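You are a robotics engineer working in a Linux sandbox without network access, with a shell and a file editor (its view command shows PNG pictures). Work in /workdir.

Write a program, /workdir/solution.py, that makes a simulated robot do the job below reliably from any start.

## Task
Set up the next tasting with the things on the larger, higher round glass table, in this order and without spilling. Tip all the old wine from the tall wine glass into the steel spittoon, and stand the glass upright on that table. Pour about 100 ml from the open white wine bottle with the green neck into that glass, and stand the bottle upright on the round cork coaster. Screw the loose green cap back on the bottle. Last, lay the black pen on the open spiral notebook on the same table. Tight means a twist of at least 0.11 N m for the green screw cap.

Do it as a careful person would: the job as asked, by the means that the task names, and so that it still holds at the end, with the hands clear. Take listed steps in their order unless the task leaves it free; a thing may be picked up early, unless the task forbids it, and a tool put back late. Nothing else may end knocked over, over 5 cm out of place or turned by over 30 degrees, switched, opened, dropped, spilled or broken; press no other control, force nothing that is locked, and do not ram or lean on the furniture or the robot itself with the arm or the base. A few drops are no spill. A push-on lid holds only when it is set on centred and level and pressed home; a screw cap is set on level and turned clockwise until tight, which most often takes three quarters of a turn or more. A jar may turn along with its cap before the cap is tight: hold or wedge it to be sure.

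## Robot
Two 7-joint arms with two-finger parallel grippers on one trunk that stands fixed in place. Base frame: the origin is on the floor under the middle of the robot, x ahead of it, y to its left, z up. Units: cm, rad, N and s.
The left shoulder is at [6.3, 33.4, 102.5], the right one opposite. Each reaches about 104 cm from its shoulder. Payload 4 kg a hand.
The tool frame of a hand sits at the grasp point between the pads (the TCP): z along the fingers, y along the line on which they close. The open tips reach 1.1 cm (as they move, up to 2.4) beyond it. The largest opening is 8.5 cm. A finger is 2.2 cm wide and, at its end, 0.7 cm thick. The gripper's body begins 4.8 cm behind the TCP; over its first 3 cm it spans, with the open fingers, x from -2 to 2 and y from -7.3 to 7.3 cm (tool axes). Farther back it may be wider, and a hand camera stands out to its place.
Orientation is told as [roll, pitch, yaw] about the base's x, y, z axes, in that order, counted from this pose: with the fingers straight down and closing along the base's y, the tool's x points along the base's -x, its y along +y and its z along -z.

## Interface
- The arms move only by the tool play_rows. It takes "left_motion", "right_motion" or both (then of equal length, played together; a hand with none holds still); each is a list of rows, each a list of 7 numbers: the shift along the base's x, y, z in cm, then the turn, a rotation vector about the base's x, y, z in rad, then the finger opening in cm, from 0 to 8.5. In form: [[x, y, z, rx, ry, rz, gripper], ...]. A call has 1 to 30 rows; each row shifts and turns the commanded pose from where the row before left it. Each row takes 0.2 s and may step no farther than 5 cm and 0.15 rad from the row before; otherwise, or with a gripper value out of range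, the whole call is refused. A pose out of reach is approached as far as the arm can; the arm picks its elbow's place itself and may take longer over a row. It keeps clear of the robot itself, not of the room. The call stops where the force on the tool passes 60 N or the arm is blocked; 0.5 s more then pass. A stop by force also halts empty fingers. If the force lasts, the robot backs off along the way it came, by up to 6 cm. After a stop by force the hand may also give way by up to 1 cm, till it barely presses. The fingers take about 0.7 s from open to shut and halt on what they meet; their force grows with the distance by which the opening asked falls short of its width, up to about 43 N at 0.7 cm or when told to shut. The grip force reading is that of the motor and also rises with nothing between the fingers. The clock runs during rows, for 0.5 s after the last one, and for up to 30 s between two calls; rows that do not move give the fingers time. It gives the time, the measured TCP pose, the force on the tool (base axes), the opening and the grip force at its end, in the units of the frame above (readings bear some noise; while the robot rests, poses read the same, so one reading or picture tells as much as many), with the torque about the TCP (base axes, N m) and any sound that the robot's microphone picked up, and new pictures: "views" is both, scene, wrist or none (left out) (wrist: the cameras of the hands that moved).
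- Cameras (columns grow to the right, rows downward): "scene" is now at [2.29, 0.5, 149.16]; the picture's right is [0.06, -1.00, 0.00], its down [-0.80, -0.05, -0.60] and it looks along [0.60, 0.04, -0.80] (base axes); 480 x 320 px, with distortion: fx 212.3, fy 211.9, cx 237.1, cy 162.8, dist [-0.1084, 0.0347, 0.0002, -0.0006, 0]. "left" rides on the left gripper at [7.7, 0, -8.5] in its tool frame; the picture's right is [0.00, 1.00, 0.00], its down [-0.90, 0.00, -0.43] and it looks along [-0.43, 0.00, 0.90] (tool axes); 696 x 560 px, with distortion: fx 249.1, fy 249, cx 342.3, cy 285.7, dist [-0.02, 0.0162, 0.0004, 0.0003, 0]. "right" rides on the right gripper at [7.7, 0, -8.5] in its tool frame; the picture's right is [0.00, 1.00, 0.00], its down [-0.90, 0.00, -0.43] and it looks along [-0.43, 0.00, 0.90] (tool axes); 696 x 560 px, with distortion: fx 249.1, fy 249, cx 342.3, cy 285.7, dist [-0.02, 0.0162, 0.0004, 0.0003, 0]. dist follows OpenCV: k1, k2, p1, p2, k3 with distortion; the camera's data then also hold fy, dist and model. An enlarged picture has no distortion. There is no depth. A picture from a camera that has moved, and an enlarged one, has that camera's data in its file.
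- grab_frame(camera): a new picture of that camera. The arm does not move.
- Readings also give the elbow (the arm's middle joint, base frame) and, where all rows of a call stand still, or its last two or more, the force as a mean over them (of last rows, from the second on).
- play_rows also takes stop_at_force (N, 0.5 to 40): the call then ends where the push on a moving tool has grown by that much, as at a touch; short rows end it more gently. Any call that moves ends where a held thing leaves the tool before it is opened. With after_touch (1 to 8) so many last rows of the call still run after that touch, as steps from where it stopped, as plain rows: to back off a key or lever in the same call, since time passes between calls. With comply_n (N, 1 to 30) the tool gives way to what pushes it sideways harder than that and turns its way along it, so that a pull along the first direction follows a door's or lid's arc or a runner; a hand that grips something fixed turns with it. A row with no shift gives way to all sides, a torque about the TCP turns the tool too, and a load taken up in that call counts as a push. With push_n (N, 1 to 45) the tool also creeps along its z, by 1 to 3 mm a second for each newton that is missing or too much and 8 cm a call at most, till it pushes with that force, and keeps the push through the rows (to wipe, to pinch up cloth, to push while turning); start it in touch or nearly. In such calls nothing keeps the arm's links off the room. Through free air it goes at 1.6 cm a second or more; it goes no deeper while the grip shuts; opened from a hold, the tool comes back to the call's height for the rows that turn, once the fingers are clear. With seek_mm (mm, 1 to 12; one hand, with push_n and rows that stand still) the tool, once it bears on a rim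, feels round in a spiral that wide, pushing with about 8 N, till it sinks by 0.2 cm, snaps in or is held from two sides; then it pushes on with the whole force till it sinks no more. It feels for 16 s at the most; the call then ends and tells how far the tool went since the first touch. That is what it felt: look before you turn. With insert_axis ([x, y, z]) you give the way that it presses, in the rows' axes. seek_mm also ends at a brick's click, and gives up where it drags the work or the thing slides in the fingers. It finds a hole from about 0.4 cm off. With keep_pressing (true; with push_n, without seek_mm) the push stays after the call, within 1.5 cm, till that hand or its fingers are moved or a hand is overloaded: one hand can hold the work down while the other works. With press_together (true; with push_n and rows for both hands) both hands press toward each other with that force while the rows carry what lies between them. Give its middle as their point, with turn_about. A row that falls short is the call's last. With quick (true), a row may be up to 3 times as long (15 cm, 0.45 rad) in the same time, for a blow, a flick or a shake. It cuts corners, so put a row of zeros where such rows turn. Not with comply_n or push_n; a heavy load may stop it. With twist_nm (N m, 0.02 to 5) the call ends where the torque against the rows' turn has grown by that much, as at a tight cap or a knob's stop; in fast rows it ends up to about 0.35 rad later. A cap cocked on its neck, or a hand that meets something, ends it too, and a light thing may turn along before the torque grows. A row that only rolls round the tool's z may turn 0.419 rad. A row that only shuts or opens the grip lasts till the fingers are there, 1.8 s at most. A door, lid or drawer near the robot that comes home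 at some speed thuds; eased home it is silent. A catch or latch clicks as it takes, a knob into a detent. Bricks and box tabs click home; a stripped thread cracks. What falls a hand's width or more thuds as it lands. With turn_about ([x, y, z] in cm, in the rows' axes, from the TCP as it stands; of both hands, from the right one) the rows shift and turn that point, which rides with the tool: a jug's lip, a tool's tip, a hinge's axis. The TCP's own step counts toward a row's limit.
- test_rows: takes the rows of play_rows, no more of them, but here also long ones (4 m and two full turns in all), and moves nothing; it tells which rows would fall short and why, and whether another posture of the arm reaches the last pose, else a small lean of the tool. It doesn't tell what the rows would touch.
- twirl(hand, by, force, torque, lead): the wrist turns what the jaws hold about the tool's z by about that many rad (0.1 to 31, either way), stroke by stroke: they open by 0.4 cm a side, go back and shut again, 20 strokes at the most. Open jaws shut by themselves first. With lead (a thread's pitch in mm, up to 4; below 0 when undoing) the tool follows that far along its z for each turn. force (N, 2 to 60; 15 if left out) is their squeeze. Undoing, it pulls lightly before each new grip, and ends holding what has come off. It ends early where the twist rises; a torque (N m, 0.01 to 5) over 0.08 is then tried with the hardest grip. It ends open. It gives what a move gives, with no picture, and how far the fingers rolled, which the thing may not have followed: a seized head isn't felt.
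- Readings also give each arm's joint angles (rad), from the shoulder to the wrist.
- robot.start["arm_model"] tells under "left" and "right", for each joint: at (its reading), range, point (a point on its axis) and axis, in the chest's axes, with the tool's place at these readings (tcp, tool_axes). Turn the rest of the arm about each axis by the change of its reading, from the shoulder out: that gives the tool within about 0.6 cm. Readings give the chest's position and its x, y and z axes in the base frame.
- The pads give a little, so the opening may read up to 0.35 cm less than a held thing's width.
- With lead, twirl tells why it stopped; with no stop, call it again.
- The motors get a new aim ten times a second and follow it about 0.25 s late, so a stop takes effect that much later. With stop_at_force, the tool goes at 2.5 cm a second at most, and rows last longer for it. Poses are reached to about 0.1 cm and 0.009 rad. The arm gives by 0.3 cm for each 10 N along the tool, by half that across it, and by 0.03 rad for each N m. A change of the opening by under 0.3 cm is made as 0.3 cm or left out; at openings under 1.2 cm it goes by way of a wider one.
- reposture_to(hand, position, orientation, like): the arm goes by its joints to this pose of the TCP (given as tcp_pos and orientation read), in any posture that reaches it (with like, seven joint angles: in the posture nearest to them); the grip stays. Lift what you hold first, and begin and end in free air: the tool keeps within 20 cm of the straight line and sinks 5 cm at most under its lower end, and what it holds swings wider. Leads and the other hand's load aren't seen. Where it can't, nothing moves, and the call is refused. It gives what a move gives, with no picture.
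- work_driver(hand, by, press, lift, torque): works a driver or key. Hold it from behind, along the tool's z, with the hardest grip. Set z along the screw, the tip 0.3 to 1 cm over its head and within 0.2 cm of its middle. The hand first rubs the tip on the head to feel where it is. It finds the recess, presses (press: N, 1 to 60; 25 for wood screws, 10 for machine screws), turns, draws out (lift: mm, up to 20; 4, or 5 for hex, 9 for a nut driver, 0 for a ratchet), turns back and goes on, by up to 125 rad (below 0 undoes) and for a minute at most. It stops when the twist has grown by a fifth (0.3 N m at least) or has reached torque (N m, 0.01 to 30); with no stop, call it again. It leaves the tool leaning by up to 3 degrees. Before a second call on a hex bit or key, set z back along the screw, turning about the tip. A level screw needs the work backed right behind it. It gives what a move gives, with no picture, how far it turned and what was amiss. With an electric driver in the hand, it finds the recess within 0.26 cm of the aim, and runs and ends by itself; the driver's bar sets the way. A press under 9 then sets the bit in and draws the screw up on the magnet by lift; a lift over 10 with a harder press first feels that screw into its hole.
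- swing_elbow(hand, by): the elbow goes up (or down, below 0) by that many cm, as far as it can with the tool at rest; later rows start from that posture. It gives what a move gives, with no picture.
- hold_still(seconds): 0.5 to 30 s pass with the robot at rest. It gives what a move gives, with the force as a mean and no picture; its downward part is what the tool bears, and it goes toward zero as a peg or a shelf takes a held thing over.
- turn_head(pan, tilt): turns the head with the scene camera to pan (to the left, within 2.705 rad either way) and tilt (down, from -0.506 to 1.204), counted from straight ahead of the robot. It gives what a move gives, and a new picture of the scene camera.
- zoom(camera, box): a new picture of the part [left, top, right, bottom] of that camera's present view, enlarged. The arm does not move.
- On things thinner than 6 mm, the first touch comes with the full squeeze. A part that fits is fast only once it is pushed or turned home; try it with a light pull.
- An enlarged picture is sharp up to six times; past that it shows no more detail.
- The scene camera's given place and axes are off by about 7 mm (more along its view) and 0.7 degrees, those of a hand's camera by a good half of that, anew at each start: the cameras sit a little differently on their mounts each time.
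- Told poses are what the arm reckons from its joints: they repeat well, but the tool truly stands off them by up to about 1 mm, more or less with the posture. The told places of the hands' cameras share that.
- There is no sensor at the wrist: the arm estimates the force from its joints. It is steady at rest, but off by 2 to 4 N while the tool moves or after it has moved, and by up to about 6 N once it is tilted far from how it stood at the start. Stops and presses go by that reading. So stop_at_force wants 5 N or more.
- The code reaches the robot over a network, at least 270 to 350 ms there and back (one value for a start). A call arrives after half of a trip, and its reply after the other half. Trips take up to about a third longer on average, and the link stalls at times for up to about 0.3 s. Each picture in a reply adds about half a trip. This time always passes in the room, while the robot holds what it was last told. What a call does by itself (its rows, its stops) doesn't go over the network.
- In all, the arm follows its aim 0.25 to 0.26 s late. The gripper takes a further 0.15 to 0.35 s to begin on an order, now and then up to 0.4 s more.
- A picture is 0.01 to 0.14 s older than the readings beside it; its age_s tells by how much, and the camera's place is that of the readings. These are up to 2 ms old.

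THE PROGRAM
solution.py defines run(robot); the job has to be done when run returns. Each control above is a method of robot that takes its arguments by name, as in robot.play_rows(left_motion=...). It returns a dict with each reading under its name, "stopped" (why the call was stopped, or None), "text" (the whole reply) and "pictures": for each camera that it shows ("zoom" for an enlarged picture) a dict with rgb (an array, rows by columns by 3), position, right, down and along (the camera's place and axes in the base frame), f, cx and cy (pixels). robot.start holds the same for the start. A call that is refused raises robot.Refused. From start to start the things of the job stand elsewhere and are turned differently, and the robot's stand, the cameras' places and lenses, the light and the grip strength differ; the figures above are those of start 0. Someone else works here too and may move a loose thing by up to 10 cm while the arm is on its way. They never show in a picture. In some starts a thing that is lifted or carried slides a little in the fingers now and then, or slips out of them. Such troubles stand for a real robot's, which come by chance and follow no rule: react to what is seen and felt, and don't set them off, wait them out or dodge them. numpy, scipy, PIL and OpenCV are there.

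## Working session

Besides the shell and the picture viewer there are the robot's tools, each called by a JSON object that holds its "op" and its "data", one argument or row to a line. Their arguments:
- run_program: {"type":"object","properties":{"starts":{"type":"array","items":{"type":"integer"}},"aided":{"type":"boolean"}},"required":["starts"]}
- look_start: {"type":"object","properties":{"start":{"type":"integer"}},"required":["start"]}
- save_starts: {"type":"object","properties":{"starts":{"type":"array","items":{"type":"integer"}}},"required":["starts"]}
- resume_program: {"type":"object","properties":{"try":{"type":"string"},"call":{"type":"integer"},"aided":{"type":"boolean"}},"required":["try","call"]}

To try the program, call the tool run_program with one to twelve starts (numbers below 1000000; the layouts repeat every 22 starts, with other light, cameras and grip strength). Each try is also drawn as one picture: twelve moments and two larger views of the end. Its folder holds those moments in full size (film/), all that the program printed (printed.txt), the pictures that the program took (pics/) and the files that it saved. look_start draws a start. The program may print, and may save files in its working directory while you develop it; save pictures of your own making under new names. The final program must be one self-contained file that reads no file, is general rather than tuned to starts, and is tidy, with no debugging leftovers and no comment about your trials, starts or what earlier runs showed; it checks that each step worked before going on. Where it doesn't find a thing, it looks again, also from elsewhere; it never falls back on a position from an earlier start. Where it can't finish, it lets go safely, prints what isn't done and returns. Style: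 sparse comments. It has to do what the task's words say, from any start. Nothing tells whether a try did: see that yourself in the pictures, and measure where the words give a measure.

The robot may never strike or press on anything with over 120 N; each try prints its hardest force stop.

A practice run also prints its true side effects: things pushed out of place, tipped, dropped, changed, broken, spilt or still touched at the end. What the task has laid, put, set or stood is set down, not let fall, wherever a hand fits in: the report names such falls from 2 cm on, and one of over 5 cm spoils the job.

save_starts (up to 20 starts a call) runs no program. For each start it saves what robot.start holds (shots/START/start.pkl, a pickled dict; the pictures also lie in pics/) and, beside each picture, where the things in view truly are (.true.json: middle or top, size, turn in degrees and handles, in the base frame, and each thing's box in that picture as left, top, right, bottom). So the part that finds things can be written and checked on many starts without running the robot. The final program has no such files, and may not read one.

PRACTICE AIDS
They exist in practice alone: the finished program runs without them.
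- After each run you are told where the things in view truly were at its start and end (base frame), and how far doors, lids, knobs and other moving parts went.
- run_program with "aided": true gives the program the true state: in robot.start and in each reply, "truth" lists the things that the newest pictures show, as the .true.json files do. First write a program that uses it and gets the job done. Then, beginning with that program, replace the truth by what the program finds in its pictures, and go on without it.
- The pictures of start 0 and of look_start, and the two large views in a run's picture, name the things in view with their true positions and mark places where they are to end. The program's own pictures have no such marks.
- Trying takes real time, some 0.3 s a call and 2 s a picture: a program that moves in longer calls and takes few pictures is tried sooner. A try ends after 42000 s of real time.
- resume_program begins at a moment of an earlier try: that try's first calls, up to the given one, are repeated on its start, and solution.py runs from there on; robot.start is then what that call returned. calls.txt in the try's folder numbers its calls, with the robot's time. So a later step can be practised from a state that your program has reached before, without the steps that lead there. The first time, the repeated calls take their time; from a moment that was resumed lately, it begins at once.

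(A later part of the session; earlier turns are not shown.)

```bash
cat /tmp/fake.txt
```

```text
22 10s calls 83 t243 [-16. -13.] glass:0/0s spittoon:33/1s glass:36/1s bottle:0/0s glass:20/0s glass:60/1s bottle:0/0s cap:22/0s bottle:151/1s pen:75/1s notebook:15/1s
23 15s calls 87 t256 [ 16. -13.] glass:0/0s spittoon:40/1s glass:7/1s bottle:0/0s glass:21/0s glass:57/1s bottle:18/1s cap:24/0s bottle:151/1s pen:82/0s notebook:34/6s
24 5s calls 43 t130 [-19.   7.] glass:0/0s spittoon:33/1s glass:49/1s bottle:6/0s glass:11/1s glass:57/1s 
    FAIL stand_bottle: no clear way to a place for the bottle
25 6s calls 72 t207 [ 16. -13.] glass:0/0s spittoon:44/1s glass:13/1s bottle:0/0s glass:11/0s glass:57/1s bottle:2/1s cap:22/0s bottle:151/1s 
    FAIL lay_pen: there is no room to take the pen
26 11s calls 85 t244 [-18. -10.] glass:0/0s spittoon:33/1s glass:52/1s bottle:0/0s glass:11/0s glass:60/1s bottle:1/1s cap:22/0s bottle:151/1s pen:64/1s notebook:5/1s
27 9s calls 84 t239 [-18. -10.] glass:0/1s spittoon:33/1s glass:64/1s bottle:0/0s glass:11/0s glass:64/1s bottle:1/1s cap:22/0s bottle:151/1s pen:64/0s notebook:6/1s
28 11s calls 86 t246 [-18. -10.] glass:0/0s spittoon:33/1s glass:39/1s bottle:0/0s glass:11/0s glass:59/1s bottle:0/1s cap:22/0s bottle:151/1s pen:77/0s notebook:32/2s
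29 9s calls 73 t214 [  7. -19.] glass:0/0s spittoon:53/1s glass:44/1s bottle:0/0s glass:11/0s glass:60/1s bottle:0/1s cap:22/0s bottle:151/1s 
    FAIL lay_pen: there is no room to take the pen
30 9s calls 83 t241 [ 16. -13.] glass:0/1s spittoon:33/1s glass:13/0s bottle:18/0s glass:14/0s glass:57/1s bottle:3/1s cap:22/0s bottle:151/1s pen:150/0s notebook:4/1s
31 9s calls 84 t244 [-15.  -9.] glass:0/0s spittoon:33/1s glass:81/1s bottle:0/0s glass:11/0s glass:70/1s bottle:3/1s cap:22/0s bottle:151/1s pen:65/0s notebook:6/1s
32 2s calls 25 t74  glass:5/1s spittoon:33/1s 
    FAIL stand_glass: no clear way to a place for the glass
33 17s calls 85 t250 [ 16. -13.] glass:0/1s spittoon:33/1s glass:13/0s bottle:15/0s glass:21/0s glass:57/1s bottle:2/1s cap:22/0s bottle:151/1s pen:63/0s notebook:7/6s 
    FAIL lay_pen: no clear way back for the right hand
34 8s calls 72 t208 [-19.  -7.] glass:0/1s spittoon:33/1s glass:26/1s bottle:0/0s glass:11/0s glass:57/1s bottle:0/1s cap:22/0s bottle:151/1s 
    FAIL lay_pen: there is no room to take the pen
35 11s calls 86 t253 [ 13. -11.] glass:7/0s spittoon:33/1s glass:35/1s bottle:2/1s glass:11/0s glass:57/1s bottle:3/1s cap:22/0s bottle:151/1s pen:100/1s notebook:9/1s
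36 5s calls 43 t130 [-19.   7.] glass:0/0s spittoon:33/1s glass:48/1s bottle:3/0s glass:11/0s glass:57/1s 
    FAIL stand_bottle: no clear way to a place for the bottle
37 10s calls 83 t239 [-19.  -7.] glass:0/1s spittoon:34/1s glass:33/1s bottle:0/0s glass:11/0s glass:57/1s bottle:1/0s cap:22/0s bottle:151/1s pen:70/1s notebook:7/1s
38 13s calls 76 t216 [ 16. -13.] glass:0/1s spittoon:33/1s glass:16/0s bottle:0/0s glass:21/0s glass:57/1s bottle:1/1s cap:22/0s bottle:151/1s pen:69/0s 
    FAIL lay_pen: no clear way to the notebook
39 8s calls 77 t216 [ 16. -13.] glass:2/0s spittoon:33/1s glass:14/0s bottle:0/0s glass:21/0s glass:57/1s bottle:1/1s cap:22/0s bottle:151/1s pen:81/1s 
    FAIL lay_pen: no clear way to the notebook
41 5s calls 42 t131 [-20.  -4.] glass:1/1s spittoon:35/1s glass:4/1s bottle:2/0s glass:11/0s glass:57/1s 
    FAIL stand_bottle: no clear way to a place for the bottle
42 9s calls 85 t239 [ 16. -13.] glass:0/0s spittoon:34/1s glass:13/0s bottle:0/0s glass:21/0s glass:57/1s bottle:1/1s cap:22/0s bottle:151/1s pen:64/0s notebook:4/1s
43 7s calls 78 t219 [ 16. -13.] glass:0/0s spittoon:33/1s glass:13/0s bottle:0/0s glass:21/0s glass:57/1s bottle:1/1s cap:22/0s bottle:151/1s pen:131/0s 
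    FAIL lay_pen: no clear way to the notebook
```

```bash
cd /workdir/runs/014_start44; ls -la --time-style=full-iso . pics | awk '{print $7,$9}' | sed -n '4,14p;$p'; ls pics | wc -l; tail -22 calls.txt | cut -c1-150
```

```text
14:39:58.354054966 ..
00:00:00.000000000 calls.txt
15:09:19.018129228 film
00:00:00.000000000 film.png
15:05:53.275103675 pics
15:06:40.470122541 printed.txt
14:39:58.362645526 solution.py
 
 
 
15:05:53.275103675 .
00:00:00.000000000 114_zoom.png
88
71 155.9 s zoom
72 156.4 s zoom
73 157.7 s test_rows
74 162.9 s play_rows
75 163.2 s zoom
76 163.7 s grab_frame
77 164.2 s grab_frame
78 165.8 s test_rows
79 166.8 s play_rows
80 167.1 s zoom
81 167.6 s zoom
82 168.7 s test_rows
83 170.8 s play_rows
84 171.2 s zoom
85 171.7 s grab_frame
86 172.1 s grab_frame
87 173.1 s test_rows
88 174.1 s play_rows
89 174.4 s zoom
90 174.9 s zoom
91 176.1 s test_rows
92 178.2 s play_rows
```

View /workdir/runs/014_start44/film.png

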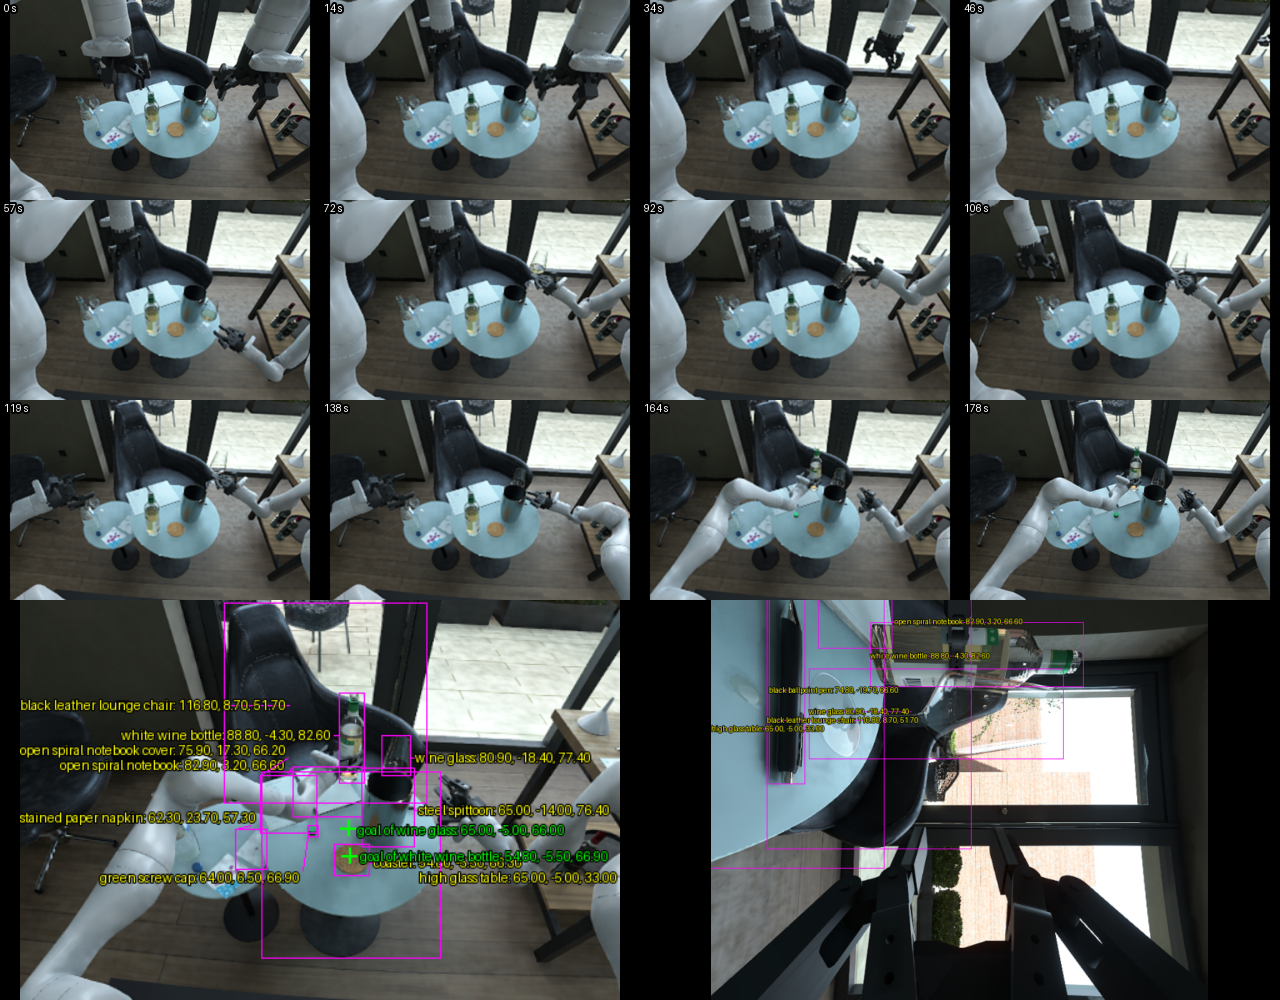

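```bash
cd /workdir; ls; wc -l dev/src/*.py
```

```text
dev
pics
runs
shots
solution.py
start0
  273 dev/src/10_head.py
  298 dev/src/20_arm.py
  120 dev/src/30_view.py
  208 dev/src/35_fit.py
  193 dev/src/40_scene.py
  130 dev/src/50_steps.py
  201 dev/src/60_job.py
  157 dev/src/70_finish.py
 1580 total
```

```bash
cd /workdir; cat dev/src/10_head.py dev/src/20_arm.py
```

```text
"""Sets up a wine tasting: empty the glass, pour 100 ml, cap the bottle, lay down the pen.

Lengths are in cm, poses are 4 x 4 matrices in the base frame.
"""
from collections import namedtuple
from itertools import product

import cv2
import numpy as np
from scipy.spatial.transform import Rotation

HANDS = ('left', 'right')
CAMERAS = ('scene', *HANDS)
UP = np.array([0., 0., 1.])
TOOL_ZERO = np.diag([-1., 1., -1.])
OPEN = 8.5

TABLE_Z, TABLE_R = 66.0, 27.35
COASTER_R, COASTER_H = 5.0, 0.6
CAP_R, CAP_H = 1.58, 1.8
GLASS_H, FOOT_R, RIM_R = 22.9, 4.15, 2.8
BOTTLE_H, BOTTLE_R, NECK_R, MOUTH_R = 31.4, 3.6, 1.5, 1.35
SLEEVE = (26.5, 30.1)
SPITTOON_H, SPITTOON_R = 20.8, 6.35
PEN_LENGTH, PEN_R = 14.0, 0.55
BOOK_SIZE, PAGE_H = (31.0, 21.0), 0.8

# Upright things as stacked cylinders: radius, bottom, top.
SHAPES = {
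    'glass': [(FOOT_R, 0, .5), (.7, .5, 9.5), (2.4, 9.5, 10.7), (4.3, 10.7, 15), (3.9, 15, 19), (3.4, 19, GLASS_H)],
    'bottle': [(BOTTLE_R, 0, 22.5), (3.1, 22.5, 24), (2.2, 24, 25.3), (1.6, 25.3, BOTTLE_H + .3)],
    'spittoon': [(r, 3.5 * i, 3.5 * (i + 1)) for i, r in enumerate((5.75, 6, 6.15, 6.25, 6.35, 6.35))],
    'cap': [(CAP_R, 0, CAP_H)],
    'coaster': [(COASTER_R, 0, COASTER_H)],
}
# Inside of the wine glass: height, radius.
BOWL = np.array([(9.6, 0), (9.75, .7), (10.5, 1.9), (11.3, 3.2), (11.9, 3.85), (12.6, 4.15), (13.2, 4.17),
                 (14, 4.1), (GLASS_H, 2.7)])
# Cylinders to keep out of (x, y, radius, bottom, top): the robot's stand, and the furniture round the table.
STAND = [(0, 0, 8, 0, 160), (-983.5, 0, 1000, 0, 74.5)]
FURNITURE = [(-6, 52, 5.5, 0, 87), (7, 53, 5, 0, 73), (1038, 0, 1000, 0, 115), (0, -1075, 1000, 0, 95)]
# How far a camera's given place (cm) and axes (rad) may be off, and how sharply a thing's edges are defined.
MOUNT_ERROR = {name: share * np.array([.4, .4, .7, .009, .009, .009]) for name, share in (('scene', 1), ('left', .6), ('right', .6))}
EDGE_ERROR = {'table': .08, 'spittoon': .12, 'glass': .07, 'notebook': .2}
# How far a fit may shift (cm) and turn (rad) the things that do not just slide about.
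FREEDOM = {'spittoon': (3, 3, .5, .1, .1, 0), 'pen': (3, 3, 0, 0, 0, .3), 'notebook': (3, 3, 0, 0, 0, .3)}
# The share of a thing's outline that must show as edges for it to count as seen.
SUPPORT = {'spittoon': .45, 'bottle': .5, 'coaster': .5, 'notebook': .5, 'glass': .33, 'cap': .45, 'pen': .3}
# Places to look from, beside the table's middle: ahead, outward, up, and the camera's side.
VANTAGES = [(-9, 21, 45, 50), (3, 14, 43, 10), (-20, 16, 43, 110)]
# The opening with which the fingers come to a thing, and the one that they read when they hold it.
GRASPS = {'glass': (4.5, .6), 'bottle': (OPEN, 7.1), 'cap': (5.2, 3.15), 'pen': (3., 1.05), 'spittoon': (3., .4)}
BOTTLE_GRASP, CAP_GRASP = 12., 2.7
MEASURE = 100.
TABLE_COLOUR = np.array([135., 168., 180.])


class Trouble(Exception):
    """A step went wrong in a way that another attempt may mend."""


class GiveUp(Exception):
    """The job cannot be finished."""


# ---------------------------------------------------------------- geometry

def unit(v):
    v = np.asarray(v, float)
    return v / np.linalg.norm(v, axis=-1, keepdims=True)


def heading(degrees):
    a = np.radians(degrees)
    return np.stack([np.cos(a), np.sin(a), 0 * a], -1)


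def bearing(v):
    return float(np.degrees(np.arctan2(v[1], v[0])))


def at(xy, z):
    return np.array([xy[0], xy[1], z], float)


def apart(a, b):
    return float(np.hypot(a[0] - b[0], a[1] - b[1]))


def turn(axis, degrees):
    return Rotation.from_rotvec(unit(axis) * np.radians(degrees)).as_matrix()


def pose(position, axes=np.eye(3)):
    m = np.eye(4)
    m[:3, :3], m[:3, 3] = axes, position
    return m


def shifted(m, by):
    return pose(m[:3, 3] + by, m[:3, :3])


def carry(m, points):
    return np.asarray(points) @ m[:3, :3].T + m[:3, 3]


def axes_along(z, x):
    z = unit(z)
    x = unit(x - z * (x @ z))
    return np.column_stack([x, np.cross(z, x), z])


def level_hand(yaw):
    """Fingers level and pointing along yaw, camera on top."""
    return axes_along(heading(yaw), UP)


def hanging_hand(yaw):
    """Fingers down, camera on the side of yaw."""
    return axes_along(-UP, heading(yaw))


def euler(axes):
    m = axes @ TOOL_ZERO
    yaw = np.arctan2(m[1, 0], m[0, 0])
    m = turn(UP, -np.degrees(yaw)) @ m
    return [float(np.arctan2(-m[1, 2], m[1, 1])), float(np.arctan2(-m[2, 0], m[0, 0])), float(yaw)]


def difference(a, b):
    return b[:3, 3] - a[:3, 3], Rotation.from_matrix(b[:3, :3] @ a[:3, :3].T).as_rotvec()


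def trace(keys, step=2.0, swing=0.12):
    """Evenly spaced poses along straight legs between the key poses."""
    out = [keys[0][None]]
    for a, b in zip(keys, keys[1:]):
        shift, spin = difference(a, b)
        n = int(np.ceil(max(np.linalg.norm(shift) / step, np.linalg.norm(spin) / swing, 1)))
        t = np.arange(1, n + 1)[:, None] / n
        leg = np.tile(a, (n, 1, 1))
        leg[:, :3, 3] += t * shift
        leg[:, :3, :3] = Rotation.from_rotvec(t * spin).as_matrix() @ a[:3, :3]
        out.append(leg)
    return np.concatenate(out)


def fingertip(gap):
    return 2.42 - 1.32 * (gap / OPEN) ** 2.7


def hand_balls(gap):
    """Gripper, cameras and wrist as balls (x, y, z, radius) in the tool frame."""
    tip, y, bend = fingertip(gap), gap / 2, .67 - .8 * gap / OPEN
    pivot = np.array([y + 2.7, tip - 5.1])
    knuckle = np.array([3.06 + 3.18 * np.cos(bend), -8.3 + 3.18 * np.sin(bend)])
    balls = [(0, 0, -10, 3.9), (0, 0, -13.5, 4.1), (0, 0, -17, 4.3), (0, 0, -21, 4.3), (0, 0, -25, 4.5),
             (0, 0, -30, 5.4), (8.2, 0, -9.6, 2.9), (5, 0, -11, 1.6), (6.3, 0, -16.3, 2.1)]
    for s in (-1, 1):
        balls += [(x, s * (y + .35), tip - z, .5) for x in (-.65, .65) for z in (.5, 1.6)]
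        balls += [(0, s * (y + .9), tip - 3.1, 1.15), (0, s * 1.6, -7.6, 2.3), (6.3, s * 2.9, -16.3, 2)]
        balls += [(x, s * (y + .8), tip - 5, 1.1) for x in (-.9, .9)]
        balls += [(0, s * p[0], p[1], 1.35) for p in (pivot, (pivot + knuckle) / 2, knuckle)]
    return np.array(balls, float)


def shape_balls(name):
    """A thing as balls in its own frame, whose origin is the middle of its foot."""
    def ring(r, z, size, n):
        return [(*(r * heading(a))[:2], z, size) for a in np.arange(n) * 360 / n]
    if name == 'glass':
        balls = ring(FOOT_R - .3, .3, .4, 14) + ring(RIM_R - .3, GLASS_H - .4, .45, 12) + ring(2.8, 12.7, 1.55, 10)
        balls += [(0, 0, 14.5, 4.1), (0, 0, 17, 3.7), (0, 0, 19.5, 3.3), (0, 0, 10.5, 1.3)]
    elif name == 'bottle':
        balls = ring(2.7, .9, 1, 8) + [(0, 0, z, 3.65) for z in np.arange(3.6, 22, 2.2)]
        balls += [(0, 0, 24, 2.1)] + [(0, 0, z, 1.55) for z in (26, 27.3, 28.6, 29.9)] + ring(.9, 31, .5, 6)
    elif name == 'spittoon':
        balls = ring(4.5, 1, 1.1, 12) + ring(5.4, 19.9, 1.1, 14) + [(0, 0, z, 5.8 + z / 26) for z in (6, 9, 12, 14.5)]
    elif name == 'pen':
        balls = [(x, 0, PEN_R, .7) for x in np.linspace(-6.5, 6.5, 10)]
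    else:
        balls = [(0, 0, CAP_H / 2, CAP_R)]
    return np.array(balls, float)


def place_balls(poses, balls):
    centres = np.einsum('...ij,bj->...bi', poses[..., :3, :3], balls[:, :3]) + poses[..., None, :3, 3]
    return np.concatenate([centres, np.broadcast_to(balls[:, 3:], centres.shape[:-1] + (1,))], -1)


def lowest(m, balls):
    placed = place_balls(m, balls)
    return float((placed[:, 2] - placed[:, 3]).min())


def to_cylinders(balls, cylinders):
    """Least gap between the balls on the last axis but one and upright cylinders."""
    if not len(cylinders):
        return np.full(balls.shape[:-2], 99.)
    x, y, z, size = (balls[..., i, None].astype(np.float32) for i in range(4))
    cx, cy, r, bottom, top = np.asarray(cylinders, np.float32).T
    out, over = np.sqrt((x - cx) ** 2 + (y - cy) ** 2) - r, np.maximum(bottom - z, z - top)
    outside = np.sqrt(np.maximum(out, 0) ** 2 + np.maximum(over, 0) ** 2)
    return (outside + np.minimum(np.maximum(out, over), 0) - size).min((-1, -2))


def to_balls(balls, others):
    a, b = balls[..., :3], others[:, :3]
    squares = (a * a).sum(-1)[..., None] + (b * b).sum(-1) - 2 * a @ b.T
    return (np.sqrt(np.maximum(squares, 0)) - balls[..., 3:] - others[:, 3]).min((-1, -2))


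class Linkage:
    """An arm's kinematics, for many postures at once."""

    def __init__(self, model, chest):
        self.zero = np.array(model['at'])
        self.low, self.high = np.array(model['range']).T
        self.points, self.axes = carry(chest, model['point']), unit(model['axis']) @ chest[:3, :3].T
        self.tool = chest @ pose(model['tcp'], Rotation.from_matrix(np.transpose(model['tool_axes'])).as_matrix())
        self.cross = np.array([np.cross(np.eye(3), a) for a in self.axes])

    def forward(self, q):
        """Tool poses, and a point on each joint's axis with that axis."""
        d = (q - self.zero)[..., None, None]
        turns = np.eye(3) + np.sin(d) * self.cross + (1 - np.cos(d)) * (self.cross @ self.cross)
        rot, shift = np.tile(np.eye(3), (len(q), 1, 1)), np.zeros((len(q), 3))
        points, axes = np.empty((len(q), 7, 3)), np.empty((len(q), 7, 3))
        for i in range(7):
            points[:, i], axes[:, i] = rot @ self.points[i] + shift, rot @ self.axes[i]
            rot = rot @ turns[:, i]
            shift = points[:, i] - rot @ self.points[i]
        tool = np.tile(np.eye(4), (len(q), 1, 1))
        tool[:, :3, :3], tool[:, :3, 3] = rot @ self.tool[:3, :3], rot @ self.tool[:3, 3] + shift
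        return tool, points, axes

    def approach(self, q, goals):
        """One least-motion step toward the goals, as the arm takes it; also the error before it, in m and rad."""
        tool, points, axes = self.forward(q)
        jac = np.concatenate([np.cross(axes, tool[:, None, :3, 3] - points) / 100, axes], 2)
        spin = Rotation.from_matrix(goals[:, :3, :3] @ tool[:, :3, :3].transpose(0, 2, 1)).as_rotvec()
        error = np.concatenate([(goals[:, :3, 3] - tool[:, :3, 3]) / 100, spin], 1)
        free = np.ones_like(q)
        for _ in range(2):
            part = jac * free[..., None]
            dq = (part @ np.linalg.solve(part.transpose(0, 2, 1) @ part + 2e-5 * np.eye(6), error[..., None]))[..., 0]
            stuck = (q <= self.low) & (dq < 0) | (q >= self.high) & (dq > 0)
            if not stuck.any():
                break
            free[stuck] = 0
        dq *= np.minimum(1, .3 / np.abs(dq).max(1, keepdims=True).clip(1e-9))
        return np.clip(q + dq, self.low, self.high), np.linalg.norm(error, axis=1)

    def follow(self, q, paths):
        """Postures along each path, and the error left at each pose."""
        n = max(len(p) for p in paths)
        goals = np.array([p[np.minimum(np.arange(n), len(p) - 1)] for p in paths])
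        q = np.tile(q, (len(paths), 1))
        postures, errors = np.empty((len(paths), n, 7)), np.empty((len(paths), n))
        for k in range(n):
            for _ in range(3):
                q, errors[:, k] = self.approach(q, goals[:, k])
            postures[:, k] = q
        return postures, errors

    def limb_balls(self, q):
        points = self.forward(q)[1]
        shoulder, elbow, wrist = points[:, 1], points[:, 3], points[:, 5]
        centres = [shoulder + t * (elbow - shoulder) for t in np.linspace(0, 1, 7)]
        centres += [elbow + t * (wrist - elbow) for t in np.linspace(.2, .8, 4)]
        centres = np.stack(centres, 1)
        return np.concatenate([centres, np.full(centres.shape[:2] + (1,), 5.4)], 2)
# ---------------------------------------------------------------- arms

# Postures high above the table's side, alike for both arms, and one on the way between them.
HANGING = np.array([0, .3, 0, 1.35, 0, 1.49, 0])
LEVEL = np.array([-.8, .55, 0, 2.3, 1.7, -1.55, 0])
BETWEEN = np.array([-.4, .2, 0, 1.75, .85, -.05, 0])

# A stretch of motion: key poses, finger gap, balls of what is held (tool frame), and things that it may touch.
Leg = namedtuple('Leg', 'keys gap load skip', defaults=(None, ()))
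Option = namedtuple('Option', 'legs cost tag', defaults=(0., None))


class Link:
    """The robot, with its latest readings."""

    def __init__(self, robot):
        self.robot, self.readings = robot, robot.start

    def __call__(self, control, **arguments):
        try:
            reply = getattr(self.robot, control)(**arguments)
        except self.robot.Refused as refusal:
            raise Trouble(f'{control} was refused: {refusal}') from refusal
        if 'left_tcp_pos' in reply:
            self.readings = reply
        return reply

    def now(self):
        return float(self.readings['time_s'])


class Arm:
    def __init__(self, link, name):
        start = link.robot.start
        self.link, self.name = link, name
        self.side = 1 if name == 'left' else -1
        self.linkage = Linkage(start['arm_model'][name], pose(start['chest position'], np.transpose(start['chest axes'])))
        self.aim, self.gap = self.pose, OPEN
        self.held, self.grip = None, None

    def reading(self, key):
        return np.array(self.link.readings[f'{self.name}_{key}'])

    @property
    def pose(self):
        return pose(self.reading('tcp_pos'), Rotation.from_euler('xyz', self.reading('orientation')).as_matrix() @ TOOL_ZERO)

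    @property
    def joints(self):
        return self.reading('joint angles')

    @property
    def opening(self):
        return float(self.reading('finger_gap'))

    @property
    def load(self):
        return place_balls(self.grip, shape_balls(self.held)) if self.held else None

    def balls(self, without=None):
        parts = [place_balls(self.pose, hand_balls(min(self.opening, OPEN))), self.linkage.limb_balls(self.joints[None])[0]]
        return np.vstack(parts + ([place_balls(self.pose, self.load)] if self.held not in (None, without) else []))

    def holding(self, place):
        """The tool pose that brings the held thing to that place."""
        return place @ np.linalg.inv(self.grip)

    def rows(self, poses):
        return [[float(v) for v in np.concatenate(difference(a, b))] + [float(self.gap)]
                for a, b in zip([self.aim, *poses], poses)]

    def play(self, poses, **options):
        """One row for each pose. Returns whether a force or twist stop that was asked for ended it."""
        for i in range(0, len(poses), 30):
            part = poses[i:i + 30]
            stopped = self.link('play_rows', **{f'{self.name}_motion': self.rows(part)}, **options)['stopped']
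            shift, spin = (np.linalg.norm(d) for d in difference(self.pose, part[-1]))
            astray = shift > .7 or spin > .05
            self.aim = self.pose if stopped or astray or 'push_n' in options else part[-1]
            if stopped and 'as was asked' in stopped:
                return True
            if stopped or astray and 'push_n' not in options:
                raise Trouble(f'the {self.name} arm did not get there: {stopped or "out of reach"}')
        return False

    def move(self, *keys, step=3.5, swing=.12):
        """Straight legs through the key poses, each eased in and out."""
        poses = []
        for a, b in zip([self.aim, *keys], keys):
            shift, spin = difference(a, b)
            length = max(np.linalg.norm(shift) / step, np.linalg.norm(spin) / swing)
            if length < 1e-3:
                continue
            n = int(np.ceil(length)) + (2 if length > 1 else 0)
            speed = np.minimum(1, np.minimum(np.arange(1, n + 1), np.arange(n, 0, -1)) / 3)
            leg = [pose(a[:3, 3] + t * shift, Rotation.from_rotvec(t * spin).as_matrix() @ a[:3, :3])
                   for t in np.cumsum(speed) / speed.sum()]
            if len(poses) + len(leg) > 30:
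                self.play(poses)
                poses = []
            poses += leg
        self.play(poses)

    def feel(self, by, force=7., step=.15):
        """Creeps along until it touches something; returns whether it did."""
        return self.play(trace([self.aim, shifted(self.aim, by)], step)[1:], stop_at_force=force)

    def fingers(self, gap):
        self.gap = gap
        self.link('play_rows', **{f'{self.name}_motion': self.rows([self.aim])})
        return self.opening

    def wait(self, seconds):
        self.link('hold_still', seconds=seconds)

    def can_play(self, keys):
        keys = keys if len(keys) <= 30 else [keys[int(i)] for i in np.linspace(0, len(keys) - 1, 30)]
        try:
            return 'every row is in reach' in self.link('test_rows', **{f'{self.name}_motion': self.rows(keys)})['text']
        except Trouble:
            return True

    def posture_pose(self, q):
        return self.linkage.forward(q[None])[0][0]

    def posture_for(self, goal, seed):
        postures, errors = self.linkage.follow(seed, [trace([self.posture_pose(seed), goal, goal])])
        return postures[0, -1] if errors[0, -1] < .004 else None

    def take_posture(self, q):
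        goal = self.posture_pose(q)
        reply = self.link('reposture_to', hand=self.name, position=goal[:3, 3].tolist(), orientation=euler(goal[:3, :3]),
                          like=q.tolist())
        self.aim = self.pose
        if reply['stopped']:
            raise Trouble(f'the {self.name} arm was stopped: {reply["stopped"]}')


class Planner:
    """Picks motions that keep clear of everything and that the joints can follow."""

    def __init__(self, arms, scene):
        self.arms, self.scene = arms, scene
        self.random = np.random.default_rng(0)

    def other_arm(self, arm, skip):
        return np.array([[0, 0, -99., 0]]) if 'arm' in skip else self.arms[HANDS[arm.name == 'left']].balls()

    def gauge(self, arm, gap, load=None, skip=()):
        """A function that gives the clearance of the hand and its load at many poses."""
        hand, other = hand_balls(gap), self.other_arm(arm, skip)
        tall = np.vstack([self.scene.cylinders(skip), self.scene.room(), (6, 33, 6, 0, 108), (6, -33, 6, 0, 108)])
        flat = self.scene.flat_cylinders(skip)
        balls = hand if load is None else np.vstack([hand, load])
        low = len(hand) if 'table' in skip else len(balls)

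        def clearance(poses):
            placed = place_balls(poses, balls)
            gaps = np.minimum(to_cylinders(placed, tall), to_cylinders(placed[:, :low], flat) + .5)
            near = other[to_balls(other[:, None], place_balls(poses[::3], np.array([[0, 0, -12, 26.]]))[:, 0]) < 6]
            return np.minimum(gaps, to_balls(placed, near) - 2) if len(near) else gaps
        return clearance

    @staticmethod
    def crowding(gaps):
        return float((np.maximum(0, 3 - gaps) ** 2).sum() + 6 * max(0, 2 - gaps.min()) ** 2)

    def strain(self, arm, paths, skip=(), lead_in=None):
        """What each path costs the joints; infinite where they cannot follow it or a limb hits something."""
        postures, errors = arm.linkage.follow(arm.joints, paths)
        solid = np.vstack([self.scene.cylinders(), self.scene.room(), self.scene.flat_cylinders()[:1]])
        other, costs = self.other_arm(arm, skip), []
        for i, path in enumerate(paths):
            part = slice(lead_in[i] if lead_in else 0, len(path))
            q = postures[i, part]
            limbs = arm.linkage.limb_balls(q[::2])
            gap = min(to_cylinders(limbs, solid).min(), to_balls(limbs, other).min() - 2)
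            margin = np.minimum(q - arm.linkage.low, arm.linkage.high - q)
            margin[:, 3] = np.minimum(margin[:, 3] + .1, q[:, 3] - .25)
            margin = np.minimum(margin.min(1), np.abs(q[:, 5]))
            bad = errors[i, part].max() > .004 or gap < .5
            costs.append(np.inf if bad else 400 * max(0, .25 - margin.min()) ** 2 + 2 * max(0, 4 - gap) ** 2)
        return np.array(costs)

    def rank(self, arm, options, least=.3, enough=6):
        """The options that can be done, best first."""
        gauges, rated = {}, []
        for option in options:
            cost, paths = option.cost, []
            for leg in option.legs:
                key = (leg.gap, id(leg.load), leg.skip)
                if key not in gauges:
                    gauges[key] = self.gauge(arm, *leg[1:])
                paths.append(trace(leg.keys, 1.5))
                gaps = gauges[key](paths[-1])
                cost += self.crowding(gaps) if gaps.min() >= least else np.inf
                if cost == np.inf:
                    break
            else:
                rated.append((cost, option, np.concatenate(paths)))
        rated.sort(key=lambda r: r[0])
        ranked = []
        for i in range(0, len(rated), 40):
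            batch = rated[i:i + 40]
            if len(ranked) >= enough and batch[0][0] > ranked[enough - 1].cost:
                break
            leads = [trace([arm.aim, path[0]], 3, .2) for _, _, path in batch]
            strains = self.strain(arm, [np.concatenate([lead, r[2]]) for lead, r in zip(leads, batch)],
                                  batch[0][1].legs[0].skip, [len(lead) for lead in leads])
            ranked += [r[1]._replace(cost=r[0] + s) for r, s in zip(batch, strains) if s < np.inf]
            ranked.sort(key=lambda o: o.cost)
        return ranked[:enough]

    def detour(self, start, goal):
        """Random key poses from start to goal."""
        rnd = self.random
        a, b = start[:3, 3], goal[:3, 3]
        cruise = max(a[2], b[2]) + rnd.choice([0, rnd.uniform(0, 8), rnd.uniform(0, 40)])
        spread = rnd.choice([0, 3, 8])
        first, last = (at(p[:2] + rnd.normal(0, spread, 2), cruise if rnd.random() < .7 else rnd.uniform(p[2], cruise))
                       for p in (a, b))
        middle = at((first + last)[:2] / 2 + rnd.normal(0, rnd.choice([0, 6, 14]), 2), max(first[2], last[2]))
        aside = a + rnd.choice([0, 3, 6]) * heading(rnd.uniform(0, 360)) + rnd.uniform(0, 1.5) * UP
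        return np.array([aside, first, middle, last]), np.array([0, 0, rnd.choice([0, .5, .5, 1]), 1])

    def routes(self, arm, goal, skip=()):
        """Ways to the goal that keep clear of everything, best first."""
        start = arm.aim
        clearance = self.gauge(arm, min(arm.opening, OPEN), arm.load, skip)
        least = min(.6, clearance(np.array([start, goal])).min() - .15)
        spin = difference(start, goal)[1]

        def rate(points, shares):
            keys = [start] + [pose(p, Rotation.from_rotvec(s * spin).as_matrix() @ start[:3, :3])
                              for p, s in zip(points, shares)] + [goal]
            path = trace(keys)
            gaps = clearance(path)
            return self.crowding(gaps) + len(path) / 2 + 1e4 * (gaps.min() < least), points, shares, keys[1:], gaps.min()

        found = [rate([], [])]
        if found[0][4] > 3:
            yield [found[0][3]]
        found += [rate(*self.detour(start, goal)) for _ in range(120)]
        for spread in (4, 2, 1):
            found.sort(key=lambda f: f[0])
            found += [rate(f[1] + self.random.normal(0, spread, (4, 3)) * (self.random.random((4, 1)) < .5), f[2])
                      for f in found[:6] if len(f[1]) for _ in range(7)]
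        found = sorted((f for f in found if f[0] < 1e4), key=lambda f: f[0])
        for i in range(0, len(found), 30):
            yield [f[3] for f in found[i:i + 30]]

    def go(self, arm, goal, then=(), skip=(), **speed):
        """Moves to the goal so that the key poses in `then` can follow. Returns False, unmoved, if it finds no way."""
        for ways in self.routes(arm, goal, skip):
            strains = self.strain(arm, [trace([arm.aim, *keys, *then]) for keys in ways])
            for i in np.argsort(strains + .3 * np.arange(len(ways)))[:2]:
                if strains[i] < np.inf and arm.can_play([*ways[i], *then]):
                    arm.move(*ways[i], **speed)
                    return True
        return False

    def begin(self, arm, options, what, least=.3, **speed):
        """Moves to the beginning of the best option, and returns that option."""
        for option in self.rank(arm, options, least):
            keys = [key for leg in option.legs for key in leg.keys]
            if self.go(arm, keys[0], keys[1:], **speed):
                return option
        raise Trouble(f'no clear way to {what}')

    def park(self, arm, posture):
        """Takes the empty hand to the HANGING or the LEVEL posture."""
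        own = LEVEL if arm.aim[2, 2] > -.35 else HANGING
        if own is not posture or np.abs(arm.joints - posture).max() > .1:
            rest = arm.posture_pose(own)
            if not self.swings_free(arm, own):
                stops = [rest, pose(rest[:3, 3], arm.aim[:3, :3]), pose(at(arm.aim[:2, 3], rest[2, 3]), arm.aim[:3, :3])]
                if not any(self.go(arm, stop) and self.swings_free(arm, own) for stop in stops):
                    raise Trouble(f'no clear way back for the {arm.name} hand')
            for q in [own] if own is posture else [own, BETWEEN, posture]:
                self.swing(arm, q)

    def ready(self, arm, posture):
        """Parks the hand only if it does not already point the way of that posture."""
        if (arm.aim[2, 2] > -.35) != (posture is LEVEL) or arm.aim[2, 0] < .7 and posture is LEVEL:
            self.park(arm, posture)

    def swings_free(self, arm, posture):
        q = np.linspace(arm.joints, posture, 20)
        poses = arm.linkage.forward(q)[0]
        return poses[:, 2, 3].min() > TABLE_Z + BOTTLE_H + 3 and self.gauge(arm, min(arm.opening, OPEN))(poses).min() > 3

    @staticmethod
    def swing(arm, posture):
        """Goes by the joints, in short steps so that the tool stays near the checked way."""
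        span = np.abs(posture - arm.joints)
        if span.max() > .05:
            for q in np.linspace(arm.joints, posture, int(np.ceil(max(span[:6].max(), span[6] / 3) / .9)) + 1)[1:]:
                arm.take_posture(q)
```

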